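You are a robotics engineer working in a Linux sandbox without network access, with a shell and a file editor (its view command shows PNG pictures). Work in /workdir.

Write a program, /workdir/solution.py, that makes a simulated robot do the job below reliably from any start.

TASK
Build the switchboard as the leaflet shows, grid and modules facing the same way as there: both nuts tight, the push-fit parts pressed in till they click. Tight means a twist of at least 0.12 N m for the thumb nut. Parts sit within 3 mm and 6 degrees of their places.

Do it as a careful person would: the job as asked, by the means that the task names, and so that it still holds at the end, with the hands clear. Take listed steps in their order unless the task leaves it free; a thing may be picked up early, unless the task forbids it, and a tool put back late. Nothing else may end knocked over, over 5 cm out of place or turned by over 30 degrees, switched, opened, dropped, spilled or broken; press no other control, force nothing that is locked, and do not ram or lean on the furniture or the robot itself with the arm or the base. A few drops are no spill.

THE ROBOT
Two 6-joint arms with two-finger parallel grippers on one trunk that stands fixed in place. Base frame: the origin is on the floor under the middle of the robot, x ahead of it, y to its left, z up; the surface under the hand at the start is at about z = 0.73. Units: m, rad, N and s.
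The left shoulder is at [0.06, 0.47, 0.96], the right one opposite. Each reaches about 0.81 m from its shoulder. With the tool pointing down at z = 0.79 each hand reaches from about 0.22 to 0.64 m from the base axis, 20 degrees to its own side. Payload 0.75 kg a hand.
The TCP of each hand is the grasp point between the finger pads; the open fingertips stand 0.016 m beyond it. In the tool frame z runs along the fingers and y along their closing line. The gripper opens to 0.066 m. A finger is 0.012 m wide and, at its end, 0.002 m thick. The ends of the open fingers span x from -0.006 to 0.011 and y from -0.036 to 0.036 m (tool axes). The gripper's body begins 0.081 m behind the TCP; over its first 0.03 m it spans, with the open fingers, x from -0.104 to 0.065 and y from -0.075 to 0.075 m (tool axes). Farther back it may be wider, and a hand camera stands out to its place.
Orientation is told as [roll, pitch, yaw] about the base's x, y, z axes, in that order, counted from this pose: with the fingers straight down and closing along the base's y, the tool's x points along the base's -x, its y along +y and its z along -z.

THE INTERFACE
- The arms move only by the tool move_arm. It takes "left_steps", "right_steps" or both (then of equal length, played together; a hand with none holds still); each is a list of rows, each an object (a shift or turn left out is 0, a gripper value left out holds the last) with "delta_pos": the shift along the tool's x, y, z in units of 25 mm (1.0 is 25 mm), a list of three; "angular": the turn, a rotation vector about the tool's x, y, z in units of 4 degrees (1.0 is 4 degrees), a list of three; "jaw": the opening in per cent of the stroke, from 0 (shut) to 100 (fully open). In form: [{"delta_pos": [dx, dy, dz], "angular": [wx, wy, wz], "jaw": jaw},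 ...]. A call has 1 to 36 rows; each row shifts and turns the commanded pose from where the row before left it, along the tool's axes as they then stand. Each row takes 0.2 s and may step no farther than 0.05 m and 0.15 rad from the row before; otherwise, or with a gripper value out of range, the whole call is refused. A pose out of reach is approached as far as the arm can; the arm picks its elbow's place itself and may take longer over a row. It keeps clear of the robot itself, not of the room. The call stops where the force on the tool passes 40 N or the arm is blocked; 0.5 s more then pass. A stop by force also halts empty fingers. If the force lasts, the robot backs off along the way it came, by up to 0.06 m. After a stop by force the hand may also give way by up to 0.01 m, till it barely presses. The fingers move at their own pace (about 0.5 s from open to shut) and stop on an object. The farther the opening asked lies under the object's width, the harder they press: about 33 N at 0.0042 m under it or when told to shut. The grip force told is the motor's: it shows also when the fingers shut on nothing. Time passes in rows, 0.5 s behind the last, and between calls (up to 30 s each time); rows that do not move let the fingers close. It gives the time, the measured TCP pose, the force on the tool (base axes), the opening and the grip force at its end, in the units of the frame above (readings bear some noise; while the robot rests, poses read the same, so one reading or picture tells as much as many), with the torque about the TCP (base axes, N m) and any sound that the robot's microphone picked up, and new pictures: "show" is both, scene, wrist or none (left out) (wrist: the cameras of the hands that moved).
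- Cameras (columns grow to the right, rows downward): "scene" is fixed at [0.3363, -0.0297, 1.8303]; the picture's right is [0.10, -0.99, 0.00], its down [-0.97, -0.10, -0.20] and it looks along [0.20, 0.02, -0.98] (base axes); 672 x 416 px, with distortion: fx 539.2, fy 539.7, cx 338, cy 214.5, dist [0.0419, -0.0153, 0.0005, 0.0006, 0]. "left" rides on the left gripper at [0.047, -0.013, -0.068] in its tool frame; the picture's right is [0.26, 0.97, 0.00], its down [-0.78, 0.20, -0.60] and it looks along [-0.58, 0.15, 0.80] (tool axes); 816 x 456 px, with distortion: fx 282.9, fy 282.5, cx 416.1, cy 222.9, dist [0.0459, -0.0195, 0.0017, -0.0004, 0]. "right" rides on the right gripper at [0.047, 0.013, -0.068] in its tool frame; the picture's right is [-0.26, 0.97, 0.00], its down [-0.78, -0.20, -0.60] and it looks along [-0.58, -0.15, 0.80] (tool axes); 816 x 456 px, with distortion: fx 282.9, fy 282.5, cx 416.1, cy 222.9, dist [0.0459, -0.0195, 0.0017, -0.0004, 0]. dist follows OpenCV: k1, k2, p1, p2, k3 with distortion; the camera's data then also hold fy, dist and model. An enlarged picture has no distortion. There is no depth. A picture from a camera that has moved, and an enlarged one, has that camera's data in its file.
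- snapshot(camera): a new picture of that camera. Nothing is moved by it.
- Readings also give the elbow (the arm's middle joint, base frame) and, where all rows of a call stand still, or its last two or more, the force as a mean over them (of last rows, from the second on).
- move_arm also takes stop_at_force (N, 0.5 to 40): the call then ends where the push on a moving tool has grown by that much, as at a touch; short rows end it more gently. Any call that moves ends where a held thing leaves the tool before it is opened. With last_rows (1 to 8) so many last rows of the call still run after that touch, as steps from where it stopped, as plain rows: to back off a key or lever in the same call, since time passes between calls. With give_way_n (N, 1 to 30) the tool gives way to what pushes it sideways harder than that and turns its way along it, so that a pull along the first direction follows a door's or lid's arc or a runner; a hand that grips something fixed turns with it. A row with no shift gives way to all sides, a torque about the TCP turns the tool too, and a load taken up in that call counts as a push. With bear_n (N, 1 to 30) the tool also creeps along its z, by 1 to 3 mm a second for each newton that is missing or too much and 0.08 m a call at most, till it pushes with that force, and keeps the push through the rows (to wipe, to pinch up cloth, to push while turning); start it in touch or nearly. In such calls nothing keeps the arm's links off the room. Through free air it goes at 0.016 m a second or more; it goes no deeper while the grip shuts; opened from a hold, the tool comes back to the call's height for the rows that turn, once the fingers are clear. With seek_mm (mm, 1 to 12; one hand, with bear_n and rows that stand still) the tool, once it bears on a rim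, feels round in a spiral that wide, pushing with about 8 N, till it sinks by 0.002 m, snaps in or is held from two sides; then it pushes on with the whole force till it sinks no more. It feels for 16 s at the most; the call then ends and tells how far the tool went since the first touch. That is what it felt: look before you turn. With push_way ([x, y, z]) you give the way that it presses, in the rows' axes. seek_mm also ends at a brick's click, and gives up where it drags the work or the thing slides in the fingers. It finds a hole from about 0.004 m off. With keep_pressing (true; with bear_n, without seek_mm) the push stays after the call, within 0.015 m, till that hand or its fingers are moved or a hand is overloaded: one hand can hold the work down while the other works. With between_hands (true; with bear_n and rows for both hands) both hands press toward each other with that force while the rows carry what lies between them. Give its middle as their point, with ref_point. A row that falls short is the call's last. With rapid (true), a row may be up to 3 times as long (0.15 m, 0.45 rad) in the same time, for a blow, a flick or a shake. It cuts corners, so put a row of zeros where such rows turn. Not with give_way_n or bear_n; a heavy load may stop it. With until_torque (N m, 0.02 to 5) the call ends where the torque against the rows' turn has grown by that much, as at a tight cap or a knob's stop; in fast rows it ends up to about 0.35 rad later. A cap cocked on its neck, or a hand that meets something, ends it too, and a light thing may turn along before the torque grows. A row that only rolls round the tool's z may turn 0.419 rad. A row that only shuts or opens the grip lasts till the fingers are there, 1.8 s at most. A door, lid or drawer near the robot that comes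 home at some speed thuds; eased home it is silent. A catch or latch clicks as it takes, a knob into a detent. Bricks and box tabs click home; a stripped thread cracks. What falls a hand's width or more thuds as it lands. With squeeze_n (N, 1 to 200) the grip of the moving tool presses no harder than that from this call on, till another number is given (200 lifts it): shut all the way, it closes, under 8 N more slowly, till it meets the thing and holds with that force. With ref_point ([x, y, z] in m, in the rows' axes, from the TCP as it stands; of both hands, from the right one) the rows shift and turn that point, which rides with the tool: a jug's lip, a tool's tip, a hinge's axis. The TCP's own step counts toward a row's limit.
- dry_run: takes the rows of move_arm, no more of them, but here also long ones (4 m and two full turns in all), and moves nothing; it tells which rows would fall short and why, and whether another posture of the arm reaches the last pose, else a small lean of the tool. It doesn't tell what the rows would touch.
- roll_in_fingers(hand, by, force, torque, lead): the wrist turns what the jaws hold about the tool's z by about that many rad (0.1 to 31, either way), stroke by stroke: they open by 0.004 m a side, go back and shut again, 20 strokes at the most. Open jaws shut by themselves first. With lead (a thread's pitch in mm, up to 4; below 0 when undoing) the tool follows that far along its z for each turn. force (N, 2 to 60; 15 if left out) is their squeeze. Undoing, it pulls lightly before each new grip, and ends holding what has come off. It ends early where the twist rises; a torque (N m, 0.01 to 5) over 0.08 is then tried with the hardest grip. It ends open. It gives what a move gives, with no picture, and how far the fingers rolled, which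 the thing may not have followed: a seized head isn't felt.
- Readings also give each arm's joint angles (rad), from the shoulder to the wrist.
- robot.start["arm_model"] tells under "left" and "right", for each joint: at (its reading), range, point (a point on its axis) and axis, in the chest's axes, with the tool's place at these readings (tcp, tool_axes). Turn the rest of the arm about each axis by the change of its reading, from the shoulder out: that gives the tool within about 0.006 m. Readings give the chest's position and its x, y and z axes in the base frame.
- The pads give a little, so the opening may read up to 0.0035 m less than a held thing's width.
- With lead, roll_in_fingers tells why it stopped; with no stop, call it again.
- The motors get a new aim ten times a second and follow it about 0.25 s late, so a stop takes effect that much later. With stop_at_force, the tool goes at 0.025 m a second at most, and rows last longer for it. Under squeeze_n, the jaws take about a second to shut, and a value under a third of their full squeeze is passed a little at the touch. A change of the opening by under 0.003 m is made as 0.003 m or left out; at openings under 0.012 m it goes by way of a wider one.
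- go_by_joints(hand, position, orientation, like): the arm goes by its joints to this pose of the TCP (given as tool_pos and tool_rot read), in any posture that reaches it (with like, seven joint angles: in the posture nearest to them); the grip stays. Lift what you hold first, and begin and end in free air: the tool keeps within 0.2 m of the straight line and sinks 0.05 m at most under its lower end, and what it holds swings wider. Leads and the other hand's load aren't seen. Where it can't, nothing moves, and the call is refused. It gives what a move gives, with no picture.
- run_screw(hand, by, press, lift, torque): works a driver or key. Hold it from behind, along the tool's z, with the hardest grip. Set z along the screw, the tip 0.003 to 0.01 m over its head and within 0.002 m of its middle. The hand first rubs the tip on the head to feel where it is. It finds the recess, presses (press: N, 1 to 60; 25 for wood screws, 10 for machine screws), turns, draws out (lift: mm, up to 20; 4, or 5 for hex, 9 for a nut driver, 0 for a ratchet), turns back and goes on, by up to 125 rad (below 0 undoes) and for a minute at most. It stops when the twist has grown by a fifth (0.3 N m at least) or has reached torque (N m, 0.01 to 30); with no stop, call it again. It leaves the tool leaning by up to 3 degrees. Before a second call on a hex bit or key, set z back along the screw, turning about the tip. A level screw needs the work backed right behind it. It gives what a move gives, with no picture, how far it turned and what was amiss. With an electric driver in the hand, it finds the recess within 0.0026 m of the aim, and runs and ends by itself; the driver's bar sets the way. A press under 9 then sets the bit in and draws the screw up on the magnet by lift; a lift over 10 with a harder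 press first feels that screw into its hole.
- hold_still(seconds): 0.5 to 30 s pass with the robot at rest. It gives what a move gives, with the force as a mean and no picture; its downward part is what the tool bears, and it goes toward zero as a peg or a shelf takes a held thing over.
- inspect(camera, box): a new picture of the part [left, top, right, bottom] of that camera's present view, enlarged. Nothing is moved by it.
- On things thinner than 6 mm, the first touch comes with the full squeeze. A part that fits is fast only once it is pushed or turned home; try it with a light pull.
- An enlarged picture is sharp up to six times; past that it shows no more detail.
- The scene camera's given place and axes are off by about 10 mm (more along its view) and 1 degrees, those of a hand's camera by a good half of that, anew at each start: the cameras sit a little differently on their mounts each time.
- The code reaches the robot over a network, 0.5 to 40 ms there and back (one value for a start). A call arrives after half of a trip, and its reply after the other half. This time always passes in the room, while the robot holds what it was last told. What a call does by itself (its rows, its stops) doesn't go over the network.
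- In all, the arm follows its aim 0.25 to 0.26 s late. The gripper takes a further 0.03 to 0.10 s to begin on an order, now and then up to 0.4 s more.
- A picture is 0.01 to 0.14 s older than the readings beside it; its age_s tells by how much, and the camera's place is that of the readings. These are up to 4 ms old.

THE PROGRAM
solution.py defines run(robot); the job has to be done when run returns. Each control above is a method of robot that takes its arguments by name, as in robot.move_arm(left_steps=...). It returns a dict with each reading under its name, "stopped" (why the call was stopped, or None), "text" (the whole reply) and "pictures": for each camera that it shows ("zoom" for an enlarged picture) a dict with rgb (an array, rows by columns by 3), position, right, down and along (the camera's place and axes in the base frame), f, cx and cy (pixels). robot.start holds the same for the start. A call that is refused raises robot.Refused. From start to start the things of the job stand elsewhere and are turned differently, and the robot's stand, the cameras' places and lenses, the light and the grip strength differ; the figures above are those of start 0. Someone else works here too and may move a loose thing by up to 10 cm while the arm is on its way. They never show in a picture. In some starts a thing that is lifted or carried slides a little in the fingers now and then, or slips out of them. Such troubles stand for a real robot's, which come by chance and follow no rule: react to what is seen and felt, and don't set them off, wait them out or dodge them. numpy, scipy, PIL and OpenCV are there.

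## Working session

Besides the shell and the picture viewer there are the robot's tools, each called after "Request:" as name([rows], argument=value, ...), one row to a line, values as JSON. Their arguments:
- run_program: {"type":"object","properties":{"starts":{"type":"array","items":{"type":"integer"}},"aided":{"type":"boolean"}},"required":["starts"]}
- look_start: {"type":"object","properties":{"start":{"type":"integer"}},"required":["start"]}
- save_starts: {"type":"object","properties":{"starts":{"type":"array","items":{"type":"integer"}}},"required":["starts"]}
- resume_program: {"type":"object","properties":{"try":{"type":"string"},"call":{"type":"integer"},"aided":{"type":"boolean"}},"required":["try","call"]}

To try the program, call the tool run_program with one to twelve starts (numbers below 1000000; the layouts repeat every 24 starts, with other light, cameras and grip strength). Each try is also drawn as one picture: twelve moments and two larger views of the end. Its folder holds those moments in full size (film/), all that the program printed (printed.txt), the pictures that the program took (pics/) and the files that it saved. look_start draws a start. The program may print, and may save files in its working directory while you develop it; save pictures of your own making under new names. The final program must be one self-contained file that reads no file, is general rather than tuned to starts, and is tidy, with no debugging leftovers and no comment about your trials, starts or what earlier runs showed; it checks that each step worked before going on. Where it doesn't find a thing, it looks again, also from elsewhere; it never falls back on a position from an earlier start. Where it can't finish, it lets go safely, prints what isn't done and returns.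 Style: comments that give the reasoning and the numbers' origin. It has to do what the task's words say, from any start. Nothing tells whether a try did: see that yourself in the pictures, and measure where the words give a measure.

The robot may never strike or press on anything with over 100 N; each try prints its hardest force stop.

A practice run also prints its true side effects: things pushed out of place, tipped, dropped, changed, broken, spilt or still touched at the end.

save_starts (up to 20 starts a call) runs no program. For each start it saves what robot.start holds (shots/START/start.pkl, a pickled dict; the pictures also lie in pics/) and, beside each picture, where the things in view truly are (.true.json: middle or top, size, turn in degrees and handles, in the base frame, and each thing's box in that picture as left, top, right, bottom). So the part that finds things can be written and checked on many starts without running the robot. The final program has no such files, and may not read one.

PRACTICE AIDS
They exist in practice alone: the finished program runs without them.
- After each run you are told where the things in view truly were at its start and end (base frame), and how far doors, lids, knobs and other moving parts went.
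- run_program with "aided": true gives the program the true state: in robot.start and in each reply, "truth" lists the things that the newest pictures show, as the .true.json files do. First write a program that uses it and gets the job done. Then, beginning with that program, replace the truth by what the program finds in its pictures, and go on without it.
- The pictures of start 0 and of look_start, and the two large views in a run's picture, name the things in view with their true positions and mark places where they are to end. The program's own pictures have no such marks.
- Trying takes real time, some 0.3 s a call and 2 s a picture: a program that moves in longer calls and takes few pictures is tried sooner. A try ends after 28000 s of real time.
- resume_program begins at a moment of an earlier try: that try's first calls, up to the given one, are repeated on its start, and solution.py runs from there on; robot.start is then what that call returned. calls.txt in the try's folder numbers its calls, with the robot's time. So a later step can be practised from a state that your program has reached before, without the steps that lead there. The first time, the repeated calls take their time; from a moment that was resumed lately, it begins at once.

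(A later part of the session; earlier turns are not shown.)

```bash
cd /workdir && wc -l src/*.py && cat src/70_build.py
```

```text
   125 src/00_head.py
   120 src/10_shape.py
   120 src/15_parts.py
   259 src/20_vision.py
   206 src/25_search.py
    93 src/30_chart.py
   256 src/40_arm.py
    84 src/50_grasp.py
   262 src/60_bench.py
   184 src/64_plan.py
   164 src/68_hands.py
   301 src/70_build.py
    10 src/90_run.py
  2184 total
# --------------------------------------------------------------------------------------
# Building.
# --------------------------------------------------------------------------------------

# Heights over its seat (mm): where a part meets its socket, and how far the hand brings it down. A nut
# meets its thread at 5; under 4.5 the fingers that hold the cover would stand on the modules.
HEIGHTS = {"grid": (15, 0.5), "nut": (11, 6), "cover": (4, 6), "knob": (8, 0),
           **dict.fromkeys(BARS, (5.8, 0)), **dict.fromkeys(MODULES, (12, 0))}
WOUND = 2.8  # rad that the wrist can roll either way
TIGHT = 0.19  # N m, as a mean of three readings: the 0.12 that are asked, 0.04 of the wrist's own friction, and a margin


class Builder(Hands):
    def base_of(self, part):
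        """The part that this one is fitted into."""
        kind = "grid" if part.kind in MODULES | {"cover"} else "regulator" if part.kind == "knob" else "case"
        return next(other for other in self.parts if other.kind == kind)

    def home_of(self, part):
        base = self.base_of(part)
        return base.T @ inv(base.seat) @ self.seat_of(part)

    def height_of(self, part):
        return part.p[2] - self.home_of(part)[2, 3]

    def offset_of(self, part):
        """How far the part's corners are beside their places."""
        if part.kind in ROUND:
            return norm((part.p - self.home_of(part)[:3, 3])[:2])
        foot = part.shape.hull * (1, 1, 0)
        return np.abs(apply(inv(self.home_of(part)) @ part.T, foot) - foot)[:, :2].max()

    def covers(self, part):
        """Whether this is the cover, lying in its seat; the fingers cannot get round it there."""
        return part.kind == "cover" and self.offset_of(part) < 3 * MM and self.height_of(part) < 2.2 * MM

    def fitted(self):
        """The push fits that have been pressed home."""
        return [part for part in self.parts if part.home and part.kind not in ("grid", "nut")]

    def popped(self):
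        return self.robot.fast < len(self.fitted())

    def clicked(self, part):
        """Whether this part is fast. A snap alone does not tell: it may be that of a neighbour that takes hold again."""
        return self.robot.fast >= len({part, *self.fitted()})

    def insert(self, arm, part):
        """Brings the held part into its socket, presses it home if the grasp allows that, and lets go."""
        base, (entry, depth) = self.base_of(part), np.array(HEIGHTS[part.kind]) * MM
        facing = min(turns_of(part.kind, np.eye(4)), key=lambda F: strain(arm, self.home_of(part) @ F @ inv(part.local)))

        def over(height):
            return raised(self.home_of(part), height) @ facing @ inv(part.local)

        def misfit():
            self.verify(arm, base, self.regard(arm, part))
            return self.offset_of(part)

        def on_rim():
            misfit()
            return self.height_of(part) > entry - 2 * MM

        self.travel(arm, over(entry + 30 * MM))
        # No snap that has been heard so far can be this part's.
        self.robot.fast = min(self.robot.fast, len(self.fitted()))
        misfit()
        arm.follow(arm.line(over(entry + 9 * MM), 8 * MM))
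        misfit()
        for attempt in range(4):
            for count in range(8):
                arm.land(over(depth if depth > entry else entry + 3.5 * MM))
                # The sockets leave 0.5 mm a side, and their rounded edges lead a little more.
                if misfit() < (0.45 + 0.08 * count) * MM:
                    break
            if depth > entry:
                break
            arm.land(over(entry - 4 * MM), run_up=False)
            if on_rim():
                arm.regain()
                arm.rub((2.5 + attempt / 2) * MM, part.p)
                arm.regain()
                if on_rim():
                    continue
            arm.follow(arm.line(over(depth), 3 * MM))
            break
        else:
            raise Setback(f"the {part.kind} stays on the rim of its socket")
        if depth == 0 and not self.popped():
            self.click(arm, part)
        arm.regain()
        part.seat, part.fallen = self.seat_of(part), False
        self.withdraw(arm, part, self.clicked(part) or part is self.grid)
        part.home = self.clicked(part) or part is self.grid and self.height_of(part) < 1.5 * MM

    def withdraw(self, arm, part, home):
        """Leaves a part in the case, at home or above it; the touch may have shifted the case a little."""
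        part.put(self.base_of(part), self.home_of(part), spread_of((0.6, 0.6, 0.2), (0.1, 0.1, 0.4)))
        if not home:
            part.put(part.parent, raised(part.T, (5 if part.kind == "nut" else 2) * MM), spread_of((0.6, 0.6, 2), 1))
        self.case.doubt(on_table(2, 1))
        self.let_go(arm, 6 * MM)
        arm.grip(50 * MM)
        self.expect(arm, part)

    def click(self, arm, part):
        """Presses harder and harder until something is heard; push fits take up to 25 N, and the robot stops at 40."""
        before = self.robot.fast
        for force in range(0, 41, 4):
            if self.clicked(part) or self.robot.fast != before or arm.force[2] > 33 or not arm.push(force, part.p):
                break

    def press(self, part):
        """Presses a part home with both fingertips, near the edges of its top where it has no controls."""
        _, arm, grasp = self.fitting_holds(part)[0]
        facing = min(turns_of(part.kind, np.eye(4)), key=lambda F: strain(arm, part.T @ F @ grasp.T))
        points = apply(grasp.T, hand_points(0))
        top = facing @ raised(grasp.T, part.shape.solids[0].corners[:, 2].max() - points[:, 2].min())

        def touch():
            arm.reach(raised(part.T @ top, 3 * MM), 1 * MM)
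            arm.land(part.T @ top, run_up=False)

        # The flat of the knob's top is 5 mm narrower than the knob, and too small to rub on.
        knob = part.kind == "knob"
        self.travel(arm, raised(part.T @ top, 15 * MM), grasp.width - (7 + 5 * knob) * MM)
        self.expect(arm, part)
        if not part.home and not knob:
            touch()
            arm.rub(5 * MM, part.p)
            # The rubbing leaves the tips off the middle, where their push would cock the part.
            arm.regain()
        touch()
        self.click(arm, part)
        arm.regain()
        arm.follow(arm.line(raised(arm.goal, 5 * MM)))
        self.withdraw(arm, part, part.home or self.clicked(part))
        # Silent under the full push, it is either held up by a rim or was home already.
        if not self.clicked(part) and self.height_of(part) > 0.8 * MM:
            raise Setback(f"the {part.kind} did not click")

    def secure(self):
        """A part that has popped loose looks no different, so one after the other is pressed until the count is right."""
        print("A part has popped loose.")
        pops, work = self.robot.pops, self.to_do[0][1][:3, 3]
        # The cover, which spans all the modules, comes first; then the parts nearest to the last work.
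        for part in sorted(self.fitted(), key=lambda part: (part.kind != "cover", norm(part.seat[:3, 3] - work))):
            if self.popped() and (part.kind not in BARS or self.grid.seat is None):
                self.press(part)
            if self.popped() and self.robot.pops > pops:
                raise Setback(f"there was another pop as the {part.kind} was pressed")
        if self.popped():
            print("It was not found; all parts within reach have stood the full push.")
            self.robot.fast = len(self.fitted())

    def tighten(self, nut):
        """Runs a nut down in strokes of nearly a turn, about seven of them, and then tightens it."""
        arm = min(self.arms, key=lambda a: norm(nut.p - a.stand.p))

        def astride(wrist, inward=0.0):
            T = pose(self.home_of(nut)[:3, 3] + UP * (3.5 * MM + TIP[2]), DOWN)
            return T @ pose(R=rz(wrist - arm.sign * arm.angles_for(T)[5])) @ pose((-inward, 0, 0))

        def straddle(T):
            if arm.miss(T) > 1.3 * MM and not arm.reach(T, 0.8 * MM):
                raise Setback("the fingers did not get round the nut")
            arm.regain()

        def release():
            arm.grip(30 * MM, squeeze_n=200)
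            self.case.doubt(on_table(1.5, 1))
            nut.doubt(spread_of((0, 0, 0.6), 0))
            self.expect(arm, nut)

        self.travel(arm, raised(astride(-WOUND), 20 * MM), 30 * MM)
        self.expect(arm, nut)
        snug = tight = False
        for _ in range(14):
            if snug or self.height_of(nut) < 0.15 * MM:
                # The wrist's axis runs near the pads' edge; under the full twist the nut needs their middle.
                straddle(astride(min(arm.sign * arm.aim[5], WOUND - 0.8), 2.5 * MM))
                tight = self.twist(arm)
                release()
                if tight:
                    break
            straddle(astride(arm.sign * arm.aim[5]))
            arm.roll(-WOUND - arm.sign * arm.aim[5])
            straddle(astride(-WOUND))
            # A light grip lets the pads slip before the fast stroke could strip the thread.
            arm.grip(0, squeeze_n=16)
            snug = not arm.roll(2 * WOUND, 0.4 if self.height_of(nut) > 1.3 * MM else 0.2, until_torque=0.06)
            release()
        self.let_go(arm, 0)
        if not tight or self.height_of(nut) > 1.5 * MM:
            raise Setback("the nut did not come tight on the grid")

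    def twist(self, arm):
        """Turns a nut in small steps with the full grip; a seated one resists by about 1 N m a radian."""
        arm.grip(0, squeeze_n=200)
        torques = []
        # The pads slip over the knurl's corners and bite again on its flats; under 13 mm they are sliding off.
        while len(torques) < 15 and sum(torques[-3:]) < 3 * TIGHT and arm.gap > 13 * MM:
            arm.roll(0.05)
            torques.append(arm.torque[2])
        return sum(torques[-3:]) >= 3 * TIGHT

    def advance(self):
        """Does the leaflet's next step, or one thing that has to come before it."""
        for part in self.loose():
            if part.fallen:
                return self.move_aside([part])
        if self.popped():
            return self.secure()
        kind, seat = self.to_do[0]
        for part in self.known():
            if part.kind == kind and part.fallen and self.covers(part):
                part.seat, part.fallen = seat, False
                part.put(self.grid, part.T, spread_of(0.6, 0.5))
        part = next((part for part in self.known() if part.seat is seat), None)
        if part is None:
            parts = [part for part in self.known() if part.kind == kind and part.parent is None]
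            if not parts or self.case.lost or self.case.missed:
                raise Setback(f"the {'case' if parts else kind} is not to be seen")
            for large in self.case, parts[0]:
                if large.kind in LARGE and self.is_far(large):
                    others = self.in_the_way(large)
                    return self.move_aside(others) if others else self.pull_in(large)
            options = [(hold, part) for part in parts for hold in self.holds(part, self.fitting_holds(part))[:1]]
            hold, part = min(options, key=lambda option: option[0].cost, default=(None, None))
            if not hold or hold.cost > 5:
                return self.move_aside(parts)
            self.pick(part, hold)
            self.insert(hold.arm, part)
        if not part.home and not self.popped():
            part.tries += 1
            # A part that will not go home is taken out and put in anew; nuts and cover stay while they are in place.
            if part.tries > 2 and (part.missed or not (kind == "nut" or self.covers(part))):
                return part.mislay()
            (self.tighten if kind == "nut" else self.press)(part)
            part.home = True
        # The step counts only if everything still holds with the hands clear.
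        self.stand_back()
        if part.home and not self.popped():
            self.to_do.pop(0)

    def free_hands(self):
        """After a setback, which may have shifted the case: lifts the hands clear, and sets down what they still hold."""
        self.case.doubt(on_table(2, 1))
        for arm in self.arms:
            part = self.held(arm)
            if part and arm.gap > self.gripped - 4 * MM:
                arm.follow(arm.line(raised(arm.goal, 30 * MM), 8 * MM))
                hold = Hold(0, arm, Grasp(inv(part.local), arm.gap, arm.gap + 12 * MM, 0))
                self.set_down(arm, part, self.spot_for(part, [hold])[1])
            elif arm not in self.parked:
                if part:
                    part.mislay()
                self.let_go(arm, 6 * MM)

    def prepare(self):
        self.survey()
        for arm in self.arms:
            self.calibrate(arm)

    def take_stock(self):
        """Surveys the table, and looks more closely and from elsewhere for what has fallen or is lost."""
        self.survey()
        for part in self.parts:
            if part.guesses or part.lost and part.fallen and not part.sought:
                self.examine(part)
        if any(part.lost and (not part.sought or part.kind in ("case", self.to_do[0][0])) for part in self.parts):
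            self.scout()
        for part in self.parts:
            part.sought = part.lost

    def build(self):
        """Works through the leaflet; a step is given up after ten setbacks or thirty moves."""
        moves, setback = 0, False
        while self.to_do and self.setbacks < 10 and moves < 30:
            steps = len(self.to_do)
            try:
                if setback:
                    self.free_hands()
                self.take_stock()
                self.advance()
                setback = False
            except Setback as error:
                print(f"Setback: {error}.")
                setback = True
            moves, self.setbacks = (moves + 1, self.setbacks + setback) if len(self.to_do) == steps else (0, 0)

    def retire(self):
        """Leaves the hands empty and clear of the work."""
        try:
            if self.to_do:
                self.free_hands()
            self.stand_back()
        except (Setback, self.robot.Refused) as error:
            print(f"The hands could not be cleared: {error}.")
```

```bash
cd /workdir && cat src/90_run.py && cat src/00_head.py && cat mk.sh rs.sh dev/full.py w/tw.py w/nutprobe.py; ls runs | tail -30
```

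```text
def run(robot):
    builder = Builder(robot)
    try:
        builder.prepare()
        builder.build()
    except (Setback, robot.Refused) as error:
        print(f"Stopped: {error}.")
    finally:
        builder.retire()
    print("Not done: " + ", ".join(kind for kind, _ in builder.to_do) if builder.to_do else "The switchboard is built.")
"""Builds the switchboard in the leaflet's order: terminal bars, grid, thumb nuts, modules, cover, knob.

The sockets leave half a millimetre of play, while the arms' readings and the cameras' given places are off
by several. So the program keeps a chart of all poses and errors, and corrects it with every picture by
fitting models of the parts and the fingers to their edges. A held part is lined up with its socket in one
and the same picture, and pressed until its click is heard; a nut is turned until the wrist feels its torque.

Before each move the whole table is surveyed anew. What has been shifted or has slipped out of the fingers
is looked for, set upright and taken again; what is heard to pop loose is pressed home again.
"""
import collections
import functools
import itertools

import cv2
import numpy as np
from scipy.linalg import block_diag
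from scipy.spatial import ConvexHull, cKDTree
from scipy.spatial.transform import Rotation

MM = 0.001
DEG = np.pi / 180
TABLE = 0.73  # height of the table top, from the task
UP = np.array([0.0, 0.0, 1.0])
AXES = np.kron(np.eye(3), [[1], [-1]]) + 0.0


# --------------------------------------------------------------------------------------
# Poses are 4 x 4 matrices; a twist is (shift, rotation vector) about a named point.
# --------------------------------------------------------------------------------------

def turn(vector):
    return cv2.Rodrigues(np.asarray(vector, float))[0]


def turn_of(R):
    return Rotation.from_matrix(R[:3, :3]).as_rotvec()


def rx(a):
    c, s = np.cos(a), np.sin(a)
    return np.array([[1.0, 0, 0], [0, c, -s], [0, s, c]])


def ry(a):
    c, s = np.cos(a), np.sin(a)
    return np.array([[c, 0, s], [0, 1.0, 0], [-s, 0, c]])


def rz(a):
    c, s = np.cos(a), np.sin(a)
    return np.array([[c, -s, 0], [s, c, 0], [0, 0, 1.0]])


def pose(p=(0, 0, 0), R=None):
    T = np.eye(4)
    T[:3, 3] = p
    if R is not None:
        T[:3, :3] = R
    return T


def inv(T):
    return pose(-T[:3, :3].T @ T[:3, 3], T[:3, :3].T)


def apply(T, points):
    return np.asarray(points, float) @ T[:3, :3].T + T[:3, 3]


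def raised(T, dz):
    return pose(UP * dz) @ T


def twist_pose(twist, about):
    R = turn(twist[3:])
    return pose(about + twist[:3] - R @ about, R)


def twist_of(D, about):
    return np.r_[apply(D, about) - about, turn_of(D)]


def yaw_of(T):
    return np.arctan2(T[1, 0] - T[0, 1], T[0, 0] + T[1, 1])


def tilt_of(T):
    return np.arccos(np.clip(T[2, 2], -1, 1))


def wrap(angle, period=2 * np.pi):
    return (angle + period / 2) % period - period / 2


def norm(v):
    return np.linalg.norm(v, axis=-1)


def unit(v):
    return v / np.maximum(norm(v), 1e-12)[..., None]


def spread_of(mm, degrees):
    """A twist's standard deviations, each given for all three axes or axis by axis."""
    return np.r_[np.ones(3) * mm * MM, np.ones(3) * degrees * DEG]


def lattice(low, high, pace):
    return np.array(list(itertools.product(*[np.linspace(a, b, int(np.ceil((b - a) / pace)) + 1) for a, b in zip(low, high)])))


def flat(T):
    """The pose of a part that stands on the table under T."""
    return pose((T[0, 3], T[1, 3], TABLE), rz(yaw_of(T)))


def stands(T):
    return tilt_of(T) < 3 * DEG and T[2, 3] < TABLE + 2 * MM


def on_table(mm, degrees):
    return spread_of((mm, mm, 0.05), (0.05, 0.05, degrees))


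#!/bin/bash
# usage: mk.sh experiment.py
cat src/*.py dev/draw.py dev/harness.py $1 > solution.py && python -m py_compile solution.py && rm -rf __pycache__
#!/bin/bash
# usage: [X=exp.py] rs.sh RUN_START:CALL[:steps] ...  -> prepares resumed builds
rm -f w/resume.txt
for a in "$@"; do IFS=: read r c n <<< "$a"; f=/workdir/runs/${r/_/_start}/cp_$c.pkl; ls $f; echo $f ${n:-99} >> w/resume.txt; done
./mk.sh ${X:-dev/full.py}
import glob
def main(robot):
    if robot.start.get('t')==0:
        J=DEV.job=Builder(robot);J.prepare()
    else:
        J=resumed(robot)
        for a in J.arms:
            p=J.held(a)
            if p:
                try:
                    J.insert(a,p)
                except Setback as e: print('Setback',e);J.free_hands()
    J.build();J.retire();truth('cover knob');print('left to do',len(J.to_do),'fast',J.robot.fast,'pops',J.robot.pops,[(t['name'][:9],t['foot_top_z']) for t in DEV.truth if 'cover' in t['name'] or 'knob' in t['name']])
import pickle,glob,re,sys
for f in sys.argv[1:]:
    lines=open(f'/workdir/runs/{f}/out.txt').read().split('\n')
    L=pickle.load(open(f'/workdir/runs/{f}/log.pkl','rb'))
    yaws={e['call']:[(t['centre'][1],t['yaw']) for t in e.get('truth') or [] if 'nut' in t['name'] and t['centre'][2]>0.76] for e in L if 'pic' in e}
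    idx=[i for i,l in enumerate(lines) if '## tighten' in l]
    for i in idx:
        j=next(k for k in range(i,len(lines)) if '## survey' in lines[k] or '## free' in lines[k] or 'real' in lines[k]); out=[]
        for l in lines[i:j]:
            m=re.search(r'^ *(\d+) .* ([lr]) +(\d+) tip.* F \[(.*?)\] Tz (\S+) gap (\S+)',l)
            if m and float(m[6])<20: F=[float(v) for v in m[4].split()];out.append(('S' if int(m[3])>1 else '')+'%d(%d,%d|%.1f)'%(float(m[5])*100,F[0],F[1],float(m[6])));h=m[2]
            if ' look ' in l: out.append('Y%s'%[y for p,y in yaws.get(int(l.split()[0]),[])])
        k=max([n for n,o in enumerate(out) if o[0]=='S'],default=0)
        print(f,h,' '.join(out[k:]))
def main(robot):
    J=resumed(robot)
    for nut in [p for p in J.parts if p.kind=='nut']:
        arm = min(J.arms, key=lambda a: norm(nut.p - a.stand.p))
        def astride(wrist, inward=0.0):
            T = pose(J.home_of(nut)[:3, 3] + UP * (3.5 * MM + TIP[2]), DOWN)
            return T @ pose(R=rz(wrist - arm.sign * arm.angles_for(T)[5])) @ pose((-inward, 0, 0))
        def yaw():
            arm.picture()
            return [int(t['yaw']) for t in DEV.truth if 'nut' in t['name'] and norm(t['centre']-nut.p)<.03 or 'case' in t['name']][::-1]
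        J.travel(arm, raised(astride(-1), 25 * MM), 30 * MM);J.look(arm)
        for w,step,n in (-1,0.015,14),(0,0.015,14),(1,0.05,16),(-0.5,0.015,14):
            arm.reach(astride(w,2.5*MM),0.8*MM);arm.regain()
            arm.grip(0,squeeze_n=200);out=[]
            for k in range(n):
                if k: arm.roll(step)
                y=yaw()
                out.append('%d@%d'%(round(arm.torque[2]*100),y[0]))
                if arm.gap<13*MM: break
            g=arm.gap
            arm.grip(30*MM);J.case.doubt(on_table(1.5,1));J.look(arm)
            print(arm.side,w,' '.join(out),'gap',g,'then',yaw())
        J.let_go(arm,0)
049_start90
049_start91
049_start92
049_start93
049_start94
049_start95
050_start100
050_start101
050_start102
050_start103
050_start104
050_start105
050_start106
050_start107
050_start96
050_start97
050_start98
050_start99
051_start102
052_start102
053_start101
054_start102
055_start102
056_start67
057_start102
058_start102
059_start102
060_start102
061_start67
062_start67
```

```bash
cd /workdir && cat src/40_arm.py; cat runs/062_start67/printed.txt | tail -20; cat runs/061_start67/printed.txt | tail; cat dev/harness.py
```

```text
# --------------------------------------------------------------------------------------
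# The arms. Lengths and joint ranges are those of robot.start["arm_model"].
# --------------------------------------------------------------------------------------

UPPER_ARM, ELBOW_BEND, FOREARM, HAND = np.hypot(0.05955, 0.3), np.arctan2(0.05955, 0.3), 0.3, 0.1997
# Kept off the joints' stops, and off the straight elbow and wrist where a joint loses its say.
LOWEST, HIGHEST = np.array([[-1.6, -0.8, 0.5, -1.5, 0.25, -2.95], [1.6, 1.18, 2.7, 1.5, 2.1, 2.95]])
STIFFNESS = np.array([400, 230, 650, 45, 180, 10])  # N m/rad, from readings while pressing on the table
STROKE = 0.066
DOWN = np.diag([-1.0, 1, -1])
TIP = np.array([3.8, 0, 16]) * MM  # midway between the fingertips, in the tool's frame


class Setback(Exception):
    """A step did not come out as it should; it is worth looking again and retrying."""


class Listener:
    """The robot, with a count of the push fits that are fast: each snaps as it takes, and pops as it lets go."""

    def __init__(self, robot):
        self.robot, self.start, self.Refused = robot, robot.start, robot.Refused
        self.fast = self.pops = 0

    def __getattr__(self, control):
        def call(**arguments):
            reply = getattr(self.robot, control)(**arguments)
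            heard = str(reply.get("heard", ""))
            self.fast += heard.count("snap") - heard.count("pop")
            self.pops += heard.count("pop")
            return reply
        return call


class Joints(Frame):
    """The tool as seen from the shoulder; its six errors are the zero points of the joints."""

    def __init__(self, chart, stand, sign):
        self.sign, self.zeros, self.angles, self.rest = sign, np.zeros(6), np.zeros(6), np.eye(4)
        super().__init__(chart, stand, np.eye(4), np.array([0.012, 0.012, 0.015, 0.04, 0.05, 0.03]))

    def forward(self, q):
        """The tool's pose, and each joint's axis with a point on it."""
        upper = rz(self.sign * q[0]) @ ry(q[1])
        fore = upper @ ry(q[2]) @ rz(self.sign * q[3])
        R = fore @ ry(q[4]) @ rz(self.sign * q[5])
        elbow = UPPER_ARM * (upper @ ry(ELBOW_BEND))[:, 2]
        wrist = elbow + FOREARM * fore[:, 2]
        axes = [self.sign * UP, upper[:, 1], upper[:, 1], self.sign * fore[:, 2], fore[:, 1], self.sign * R[:, 2]]
        return pose(wrist + HAND * R[:, 2], R), np.array(axes), np.array([0 * UP, 0 * UP, elbow, wrist, wrist, wrist])

    def backward(self, T):
        """The angles for a pose or an array of poses, elbow up; beyond reach the elbow comes out straight."""
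        x, y, z = np.moveaxis(T[..., :3, 3] - HAND * T[..., :3, 2], -1, 0)
        swing = np.arctan2(y, x)
        bend = np.arccos(np.clip((x * x + y * y + z * z - UPPER_ARM ** 2 - FOREARM ** 2) / (2 * UPPER_ARM * FOREARM), -1, 1))
        rise = np.arctan2(np.hypot(x, y), z) - np.arctan2(FOREARM * np.sin(bend), UPPER_ARM + FOREARM * np.cos(bend))
        # The tool's three axes as seen along the forearm's own three.
        ahead, left, up = np.moveaxis(T[..., :3, :3], (-2, -1), (0, 1))
        out, side = np.cos(swing) * ahead + np.sin(swing) * left, np.cos(swing) * left - np.sin(swing) * ahead
        c, s = np.cos(rise + bend), np.sin(rise + bend)
        under, along = c * out - s * up, s * out + c * up
        return np.stack([self.sign * swing, rise - ELBOW_BEND, bend + ELBOW_BEND, self.sign * np.arctan2(side[2], under[2]),
                         np.arccos(np.clip(along[2], -1, 1)), self.sign * np.arctan2(along[1], -along[0])], -1)

    def read(self, angles, T):
        # The angles are rounded more coarsely than the pose; `rest` makes up the difference.
        self.angles, self.rest = angles, inv(self.forward(angles)[0]) @ T
        self.correct(np.zeros(6))

    def own_slopes(self, about):
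        _, axes, points = self.forward(self.angles + self.zeros)
        stand = self.parent.T
        axes = axes @ stand[:3, :3].T
        return np.c_[np.cross(axes, about - apply(stand, points)), axes].T

    def correct(self, change):
        self.zeros = self.zeros + change
        self.local = self.forward(self.angles + self.zeros)[0] @ self.rest


class Arm:
    """Moves the tool to true poses, allowing for what the chart knows and for the joints' friction."""

    def __init__(self, robot, chart, side):
        self.robot, self.side, self.sign = robot, side, 1.0 if side == "right" else -1.0
        self.shoulder = pose((0.06, -0.47 * self.sign, 0.96))
        self.stand = Frame(chart, None, self.shoulder, spread_of((7, 4, 4), 0.5))
        self.joints = Joints(chart, self.stand, self.sign)
        self.tool = Frame(chart, self.joints, np.eye(4), np.zeros(6))
        self.take(robot.start)
        self.mount = inv(self.reading) @ Picture(robot.start["pictures"][side]).T
        self.camera = Frame(chart, self.tool, self.tool.T @ self.mount, np.zeros(6))
        self.regain()

    def take(self, reply):
        def value(name):
            return np.array(reply[f"{self.side}_{name}"], float)
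        self.reply = reply
        self.reading = pose(value("tool_pos"), Rotation.from_euler("xyz", value("tool_rot")).as_matrix() @ DOWN)
        self.force, self.torque, self.gap = value("force"), value("torque"), float(value("finger_gap"))
        # The third of the seven angles belongs to no joint.
        self.joints.read(np.delete(value("joint angles"), 2), inv(self.shoulder) @ self.reading)
        # The encoders count in steps of 1.5 mrad, which leaves this much open at each new pose.
        self.tool.put(self.joints, self.joints.T, spread_of(0.35, 0.08))
        self.tool.shape = finger_shape(round(self.gap, 4))

    @property
    def angles(self):
        return self.angles_for(self.tool.T)

    def angles_for(self, T):
        return self.joints.backward(inv(self.stand.T) @ T)

    def pose_for(self, angles):
        return self.stand.T @ self.joints.forward(angles)[0]

    def margin(self, T):
        """How far (rad) the joints are from their limits in this pose; below 0 it is out of reach."""
        q = self.angles_for(T)
        return np.minimum(q - LOWEST, HIGHEST - q).min(-1)

    def order_for(self, angles):
        """The angles to command so that the joints come to rest at these true ones."""
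        self.way = np.clip(self.way + (angles - self.aim) / 0.002, -1, 1)
        self.aim, self.wanted = angles, None
        # Fitted to readings (mrad): shoulder and elbow sag under the arm's weight, and friction,
        # which grows with that load, stops each joint short on the side that it comes from.
        upper, fore = np.sin(angles[1] + ELBOW_BEND), np.sin(angles[1] + angles[2])
        sag = np.array([0, 1.3 + 19.6 * upper + 11.5 * fore, 0.5 + 8.2 * fore, 0, 0, 0])
        friction = np.array([2.7, 2.6 + 14.1 * upper + 8.3 * fore, 4 + 4.6 * fore, 3.2, 4.2, 3.7])
        return angles - self.joints.zeros + (self.way * friction - sag) / 1000

    def set_joints(self, angles):
        """A short move by the joints. It repeats to 0.3 mm, where rows end up to 1 mm off."""
        order = self.order_for(angles)
        self.command = self.shoulder @ self.joints.forward(order)[0]
        turned = Rotation.from_matrix(self.command[:3, :3] @ DOWN).as_euler("xyz")
        try:
            self.take(self.robot.go_by_joints(hand=self.side, position=self.command[:3, 3].tolist(),
                                              orientation=turned.tolist(), like=np.insert(order, 2, 0).tolist()))
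        except self.robot.Refused as refusal:
            self.aim, self.command = self.angles, self.reading
            raise Setback(f"the {self.side} arm cannot go there") from refusal

    def rest(self):
        """The joints creep on for 0.3 s after a move, and pictures are up to 0.14 s old."""
        self.take(self.robot.hold_still(seconds=0.5))

    def regain(self):
        """Commands the pose that the tool has. Rows add to the command, which is unknown after a stop."""
        self.aim, self.way, self.trim = self.angles, np.zeros(6), np.zeros(6)
        self.set_joints(self.aim)

    def rows_to(self, order):
        """Rows from the commanded pose to that of new angles, within the limits of 0.05 m and 0.15 rad."""
        before, self.command = self.command, self.shoulder @ self.joints.forward(order)[0]
        step = inv(before) @ self.command
        n = int(max(norm(step[:3, 3]) / 0.048, norm(turn_of(step)) / 0.145)) + 1
        each = turn_of(step) / n
        return [{"delta_pos": (turn(-each * k) @ step[:3, 3] / n / 0.025).tolist(), "angular": (each / (4 * DEG)).tolist()}
                for k in range(n)]

    def send(self, rows, gap=None, **options):
        """Plays rows; False if they were cut short."""
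        if gap is not None:
            rows[0] = dict(rows[0], jaw=float(np.clip(100 * gap / STROKE, 0, 100)))
        for first in range(0, len(rows), 36):
            self.take(self.robot.move_arm(**{f"{self.side}_steps": rows[first:first + 36]}, **options))
            if self.reply["stopped"] or "out of reach" in self.reply["text"]:
                self.regain()
                return False
        return True

    def follow(self, poses, gap=None, **options):
        return self.send([row for T in poses for row in self.rows_to(self.order_for(self.angles_for(T)))], gap, **options)

    def grip(self, gap, **options):
        return self.send([{}], gap, **options)

    @property
    def goal(self):
        return self.pose_for(self.aim)

    def line(self, T, step=20 * MM, start=None):
        """Poses on the straight way to T, slowing down toward its end."""
        start = self.goal if start is None else start
        twist = twist_of(T @ inv(start), start[:3, 3])
        n = int(1.3 * max(norm(twist[:3]) / step, norm(twist[3:]) / 0.1)) + 1
        return [twist_pose(twist * (1 - (1 - k / n) ** 1.5), start[:3, 3]) @ start for k in range(1, n + 1)]

    def arc(self, start, end, step):
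        """Poses between two others by turning the joints evenly, at a steady height of the tips."""
        a, b = self.angles_for(start), self.angles_for(end)
        low, high = apply(start, TIP)[2], apply(end, TIP)[2]
        n = int(1.3 * max(norm(end[:3, 3] - start[:3, 3]) / step, np.abs(b - a).max() / 0.16)) + 1
        shares = [0.5 * k / n + 0.25 - 0.25 * np.cos(np.pi * k / n) for k in range(1, n + 1)]
        poses = [self.pose_for(a + share * (b - a)) for share in shares]
        return [raised(T, max(0.0, low + share * (high - low) - apply(T, TIP)[2])) for T, share in zip(poses, shares)]

    def miss(self, T):
        """How far the tool is from T, as the way that a point 30 mm from the tips has yet to go."""
        twist = twist_of(T @ inv(self.tool.T), apply(T, TIP))
        return np.hypot(norm(twist[:3]), 30 * MM * norm(twist[3:]))

    def counted(self, angles):
        """The pose that the encoders give at these true angles."""
        return self.shoulder @ self.joints.forward(angles - self.joints.zeros)[0]

    def land(self, T, run_up=True):
        """Comes down to a pose close by, trimmed by what the joints missed in the landing just before."""
        if self.wanted is not None:
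            short = twist_of(self.wanted @ inv(self.counted(self.angles)), apply(self.wanted, TIP))
            # The first miss is mostly bias, the later ones mostly scatter.
            self.trim = np.clip(self.trim + (0.35 if self.trim.any() else 0.6) * short, -spread_of(4, 1), spread_of(4, 1))
        end = self.angles_for(twist_pose(self.trim, apply(T, TIP)) @ T)
        if run_up:
            # Every joint turns at least 4 mrad, so that its friction ends on a known side.
            run = self.angles_for(T) - self.angles_for(raised(T, 4 * MM))
            self.set_joints(end - np.where(run < 0, -1, 1) * np.maximum(np.abs(run), 0.004))
        self.set_joints(end)
        self.rest()
        self.wanted = self.counted(self.angles_for(T))

    def reach(self, T, within):
        """Lands until the tool is that near to T; False if it stays 2 mm farther off."""
        for count in range(8):
            self.land(T, run_up=count > 0)
            if self.miss(T) < within + 0.4 * MM * max(0, count - 2):
                return True
        return False

    def push(self, force, point, shifts=(0 * UP,)):
        """Commands each joint as far beyond its aim as it takes to bear straight down on a point, also while shifting."""
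        aim, goal, beyond = self.aim, self.goal, -force * self.joints.own_slopes(point)[2] / STIFFNESS
        rows = [row for shift in shifts for row in self.rows_to(self.order_for(self.angles_for(pose(shift) @ goal) + beyond))]
        self.aim = aim
        return self.send(rows)

    def rub(self, radius, point):
        """Circles out to this radius under a light touch, so that a part that rests on a rim drops in."""
        self.push(4, point, [rz(k * np.pi / 4)[:, 0] * radius * min(k / 20, 1, (28 - k) / 2) for k in range(29)])

    def roll(self, angle, pace=0.4, **options):
        """Turns the last joint alone, clockwise as seen from above."""
        rows = int(abs(angle) / pace) + 1
        self.command = self.command @ pose(R=rz(angle))
        self.aim = self.aim + np.r_[np.zeros(5), self.sign * angle]
        return self.send([{"angular": [0, 0, angle / rows / (4 * DEG)]}] * rows, **options)

    def picture(self):
        picture = Picture(self.robot.snapshot(camera=self.side)["pictures"][self.side])
        picture.T = self.camera.T
        return picture


right -1 3@-118 7@-118 11@-119 10@-120 18@-121 11@-121 13@-122 12@-123 16@-124 18@-124 17@-125 16@-125 16@-126 16@-126 gap 0.0149 then [-126, -90]
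right 0 -2@-126 12@-126 12@-126 15@-126 12@-126 16@-126 14@-127 10@-127 11@-127 12@-127 12@-127 11@-127 3@-127 8@-127 gap 0.0146 then [-127, -90]
right 1 0@-127 7@-127 0@-127 8@-127 14@-127 20@-128 24@-130 26@-131 34@-133 29@-135 31@-135 23@-135 23@-136 23@-136 23@-136 19@-136 gap 0.0149 then [-136, -90]
right -0.5 -2@-136 8@-136 12@-136 5@-136 9@-136 5@-136 1@-136 2@-136 2@-136 4@-136 2@-136 2@-136 4@-136 3@-136 gap 0.014 then [-136, -90]
left -1 0@-114 -1@-114 -3@-114 2@-114 2@-114 10@-114 4@-114 6@-114 11@-114 16@-114 20@-114 20@-114 22@-114 24@-115 gap 0.014 then [-115, -90]
left 0 8@-115 20@-115 27@-115 27@-116 24@-117 29@-117 26@-118 24@-118 32@-118 22@-119 26@-119 24@-119 24@-119 24@-119 gap 0.0146 then [-119, -91]
left 1 5@-119 21@-120 21@-120 16@-120 13@-120 16@-120 6@-120 7@-120 8@-120 4@-120 5@-120 11@-120 20@-120 25@-121 29@-121 25@-122 gap 0.0142 then [-122, -92]
left -0.5 5@-122 22@-122 22@-122 24@-122 19@-122 25@-122 16@-123 13@-123 16@-123 20@-123 15@-123 14@-123 13@-123 16@-123 gap 0.0149 then [-123, -92]
right free [ 0.   -0.02  0.04  0.01] [(-0.05, -118.0), (0.06, -118.0), (0.06, -118.0), (0.12, -118.0), (0.1, -119.0), (0.14, -119.0), (0.08, -120.0), (0.15, -121.0), (0.14, -121.0), (0.15, -122.0), (0.12, -123.0), (0.19, -124.0)]
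left free [-0.02  0.01  0.    0.02] [(0.03, -113.0), (0.19, -113.0), (0.23, -114.0), (0.23, -114.0), (0.25, -115.0)]

# ---------------------------------------------------------------- development harness
import pickle, io, os, re, sys, time, builtins, traceback
np.set_printoptions(precision=2,suppress=True,linewidth=220)
class DEV:
    f=None;calls=0;t=0;job=None;truth=[];log=[];npic=0;loud=True
def say(*a):
    if DEV.f is None: DEV.f=open('out.txt','w')
    builtins.print('%4d %6.1f'%(DEV.calls,DEV.t),*a,file=DEV.f,flush=True)
def print(*a):
    say('PRINT',*a)
    if not str(a[0]).startswith(('Setback','DROP')): builtins.print(*a)
class Proxy:
    def __init__(s,robot): s.r=robot;s.start=robot.start;s.Refused=robot.Refused
    def __getattr__(s,name):
        def call(**kw):
            DEV.calls+=1
            o=getattr(s.r,name)(**kw)
            DEV.t=o.get('t',DEV.t)
            if o.get('truth') and o.get('pictures'): DEV.truth=o['truth']
            if name in('snapshot','inspect') and o.get('heard'): say('   ',name,'PICTURE heard:',o['heard'])
            if name not in('snapshot','inspect'):
                extra=[l for l in o['text'].split('\n') if l.strip() and not re.match(r'(left|right)(_| joints allow)|chest|head pan|t:|stops so far',l)]
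                if o['stopped'] or name not in('move_arm','go_by_joints','hold_still') or extra or name=='move_arm' and len(kw)>1 or any('sound' in l or 'heard' in l for l in extra): say('   ',name,{k:v for k,v in kw.items() if 'steps' not in k and k not in('position','orientation','like')},'|',o['stopped'],'|',' / '.join(extra)[:400])
            return o
        return call
class Pk(pickle.Pickler):
    def persistent_id(s,o):
        if isinstance(o,Proxy): return 'robot'
        if isinstance(o,Listener): return 'L:%d'%o.fast
        if isinstance(o,Picture): return 'none'
        if isinstance(o,type) and globals().get(o.__name__) is o and o.__module__==Pk.__module__: return 'c:'+o.__name__
        if isinstance(o,Shape): return 's:'+next((k for k,v in SHAPES.items() if v is o),'')
def checkpoint(tag):
    say('=====',tag)
    with open('cp_%d.pkl'%DEV.calls,'wb') as f: Pk(f).dump(DEV.job)
def restore(path,robot):
    ear=Listener(robot)
    class U(pickle.Unpickler):
        def persistent_load(s,i):
            if i[0]=='L': ear.fast=int(i[2:])
            return ear if i[0]=='L' or i=='robot' else robot if i=='robot' else None if i=='none' else globals()[i[2:]] if i[0]=='c' else SHAPES.get(i[2:])
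    DEV.job=U(open(path,'rb')).load();DEV.calls=int(re.findall(r'cp_(\d+)',path)[0])
    for p in DEV.job.parts: [p.__dict__.setdefault(k,v) for k,v in dict(shifts=0,home=p.seat is not None and p.kind!='case',earlier=None,whence=None,laid=0*UP,guesses=[],sought=False).items()]
    for a in DEV.job.arms: a.tool.shape=finger_shape(round(a.gap,4))
    return DEV.job
def wrap_method(cls,name,after=None,before=None):
    f=getattr(cls,name)
    def g(self,*a,**k):
        b=before(self,*a,**k) if before else None
        r=f(self,*a,**k)
        if after: after(self,r,b,*a,**k)
        return r
    setattr(cls,name,g)
def _sent(arm,r,b,rows,*a,**k):
    tip=apply(arm.tool.T,TIP)
    if DEV.loud: say('  ',arm.side[0],'%2d'%len(rows),'tip',np.round((tip-[0,0,TABLE])*1e3,1),'err',np.round(twist_of(arm.tool.T@inv(arm.goal),tip)*U6,1),'F',arm.force,'Tz',arm.torque[2],'gap %.1f'%(arm.gap*1e3),'dq',np.round((arm.angles-arm.aim)*1e3).astype(int),'way',np.round(arm.way,1),'trim',np.round(arm.trim*1e3).astype(int))
    DEV.log.append(dict(call=DEV.calls,h=arm.side,command=arm.command,reading=arm.reading,aim=arm.aim,way=arm.way,trim=arm.trim.copy(),true=arm.angles,n=len(rows),F=arm.force))
wrap_method(Arm,'send',_sent)
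wrap_method(Arm,'land',lambda arm,r,b,T,*a,**k:say('   land',arm.side[0],'tip',np.round((apply(arm.tool.T,TIP)-[0,0,TABLE])*1e3,1),'miss',np.round(twist_of(arm.tool.T@inv(T),apply(T,TIP))*U6,1),'F',arm.force,'trim',np.round(arm.trim*U6,1),'dq',arm.angles))
def _learnt(chart,scores,T0,picture,camera,frames,hiding=()):
    say('   look',np.round(twist_of(camera.T@inv(T0),apply(T0,[0,0,.09]))*U6,1),' '.join('%s:%d'%(getattr(f,'kind','fingers')[:3],v*100) for f,v in scores.items()),*['HELD %s'%np.round(np.r_[f.local[:3,3],Rotation.from_matrix(DOWN@f.local[:3,:3]).as_euler('zyx')[::-1]]*U6,1) for f in frames if f.parent is camera.parent and f.parent is not None])
    cv2.imwrite('v%04d.jpg'%DEV.calls,picture.rgb.astype(np.uint8)[:,:,::-1],[cv2.IMWRITE_JPEG_QUALITY,96])
    DEV.log.append(dict(call=DEV.calls,pic={k:v for k,v in picture.__dict__.items() if k not in('rgb','blurs')},parts=[(getattr(f,'kind',None),f.T,scores.get(f)) for f in frames],tool=None if camera.parent is None else camera.parent.T,gap=next((a.gap for a in DEV.job.arms if a.camera is camera),None),truth=DEV.truth))
wrap_method(Chart,'learn',_learnt,lambda chart,picture,camera,*a:camera.T)
def truth(kind=None):
    DEV.job.robot.snapshot(camera='scene')
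    for t in DEV.truth:
        if kind and any(k in t['name'] for k in kind.split()): say('   TRUTH',t['name'],t['centre'],t.get('yaw'),t.get('tilt'),t.get('foot_top_z'))
def told(kind):
    for t in DEV.truth:
        if any(k in t['name'] for k in kind.split()): say('   TRUTH',t['name'],t['centre'],t.get('yaw'),t.get('tilt'),t.get('foot_top_z'))
def _announce(name):
    def before(self,*a,**k):
        d=lambda x: '%s@(%d,%d)'%(x.kind,*(x.p[:2]*1e3)) if isinstance(x,Part) else x.side if isinstance(x,Arm) else '%s c%.1f lean%d w%d'%(x.arm.side,x.cost,round(180-tilt_of(x.grasp.T)/DEG),x.grasp.width*1e3) if isinstance(x,Hold) else str(np.round(x[:3,3]*1e3)) if isinstance(x,np.ndarray) and x.shape==(4,4) else ''
        say('##',name,*map(d,a))
    return before
for _n in 'pick set_down pull_in survey calibrate insert press tighten free_hands examine secure'.split(): wrap_method(Builder,_n,None,_announce(_n))
wrap_method(Hands,'search',lambda s,r,b,*a:say('## search',b,'still lost',[p.kind for p in s.parts if p.lost]),lambda s,*a:[p.kind for p in s.parts if p.lost])
_tn=tumbled_near
def tumbled_near(picture,kind,place,bodies,hiding,seats):
    t0=time.process_time();R=_tn(picture,kind,place,bodies,hiding,seats);r=tuple(max(R,key=lambda g:g.merit,default=(0,0,0,None))[1:]);DEV.npic+=1
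    tr=[t for t in DEV.truth if short(t['name'])==kind and norm((t['centre']-place)[:2])<.05]
    say('   tumbled',DEV.npic,kind,np.round(place*1e3),'%d %d'%(r[0]*100,r[1]*100),*([np.round(apply(r[2],SHAPES[kind].middle)*1e3),'tilt %d'%(tilt_of(r[2])/DEG)] if r[2] is not None else []),'TRUE',[(t['centre'],t.get('tilt')) for t in tr],'%.0fs'%(time.process_time()-t0))
    d={k:v for k,v in picture.__dict__.items() if k!='blurs'};d['rgb']=d['rgb'].astype(np.uint8)
    name=lambda sh:next((k for k,v in SHAPES.items() if v is sh),'block' if sh is HAND_BLOCK else next((a.gap for a in DEV.job.arms if a.tool.shape is sh),None))
    pickle.dump(dict(pic=d,kind=kind,place=place,bodies=[(name(s),T) for s,T in bodies],hiding=[(name(s),T) for s,T in hiding],truth=tr,result=r),open('tn_%04d_%d.pkl'%(DEV.calls,DEV.npic),'wb'))
    return R
wrap_method(Builder,'adopt',lambda J,r,b,part,T,cam:say('   adopt',part.kind,np.round(apply(T,part.shape.middle)*1e3),'up',T[2,:3]) if DEV.calls>45 else 0)
def rel(J,part,seat):
    D=inv(J.case.T@seat)@part.T;say('   REL',np.round(np.r_[D[:3,3],turn_of(D)]*U6,1))
def _rel(J,r,b,arm,part,*a):
    try: D=inv(J.home_of(part))@part.T
    except (StopIteration,TypeError): return
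    if norm(D[:2,3])<.01: say('   REL',part.kind,np.round(np.r_[D[:3,3],Rotation.from_matrix(D[:3,:3]).as_euler('zyx')[::-1]]*U6,1))
wrap_method(Builder,'regard',_rel);wrap_method(Builder,'expect',_rel)
def _adv(J):
    if len(J.to_do)<=getattr(DEV,'until',-1): raise Enough
    if DEV.truth: truth();audit(J)
    checkpoint('advance %d %s'%(len(STEPS)-len(J.to_do),J.to_do[0][0]))
wrap_method(Builder,'advance',None,_adv)
wrap_method(Builder,'free_hands',lambda J,r,b:checkpoint('freed'))
wrap_method(Builder,'insert',None,lambda J,*a:checkpoint('insert'))
wrap_method(Builder,'withdraw',lambda J,r,b,arm,part,home:[say('   TRUTH',t['name'],t['centre'],t.get('yaw'),t.get('tilt'),t.get('foot_top_z')) for t in DEV.truth if short(t['name'])==part.kind and norm(t['centre']-part.p)<.03])
def audit(J):
    TR=[(short(t['name']),t) for t in DEV.truth if short(t['name']) in SHAPES];out=[]
    for p in J.known():
        c=[(norm(apply(p.T,p.shape.middle)-t['centre']),t) for k,t in TR if k==p.kind]
        if c:
            e,t=min(c,key=lambda c:c[0]);dy=0 if p.kind in ROUND else wrap(yaw_of(p.T)-t.get('yaw',0)*DEG)/DEG
            if e>.012 or abs(dy)>3: out.append('%s %.0fmm %.0fdeg'%(p.kind,e*1e3,dy))
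    say('   AUDIT',out)
def run(robot):
    DEV.truth=robot.start.get('truth',[]);t0=time.time()
    try: main(Proxy(robot))
    except Enough: print('enough')
    except Exception: say(traceback.format_exc());builtins.print(traceback.format_exc()[-120:])
    finally:
        if DEV.job is not None: checkpoint('end')
        pickle.dump(DEV.log,open('log.pkl','wb'));say('real %.0f s, cpu %.0f s'%(time.time()-t0,time.process_time()))
class Enough(Exception): pass
def resumed(robot):
    L=[l.split() for l in open('/workdir/w/resume.txt')]
    f,n=min(L,key=lambda l:abs(max(a.reply['t'] for a in restore(l[0],robot).arms)-robot.start['t']))
    J=restore(f,robot);DEV.until=len(J.to_do)-int(n);say('resumed',f);return J
```

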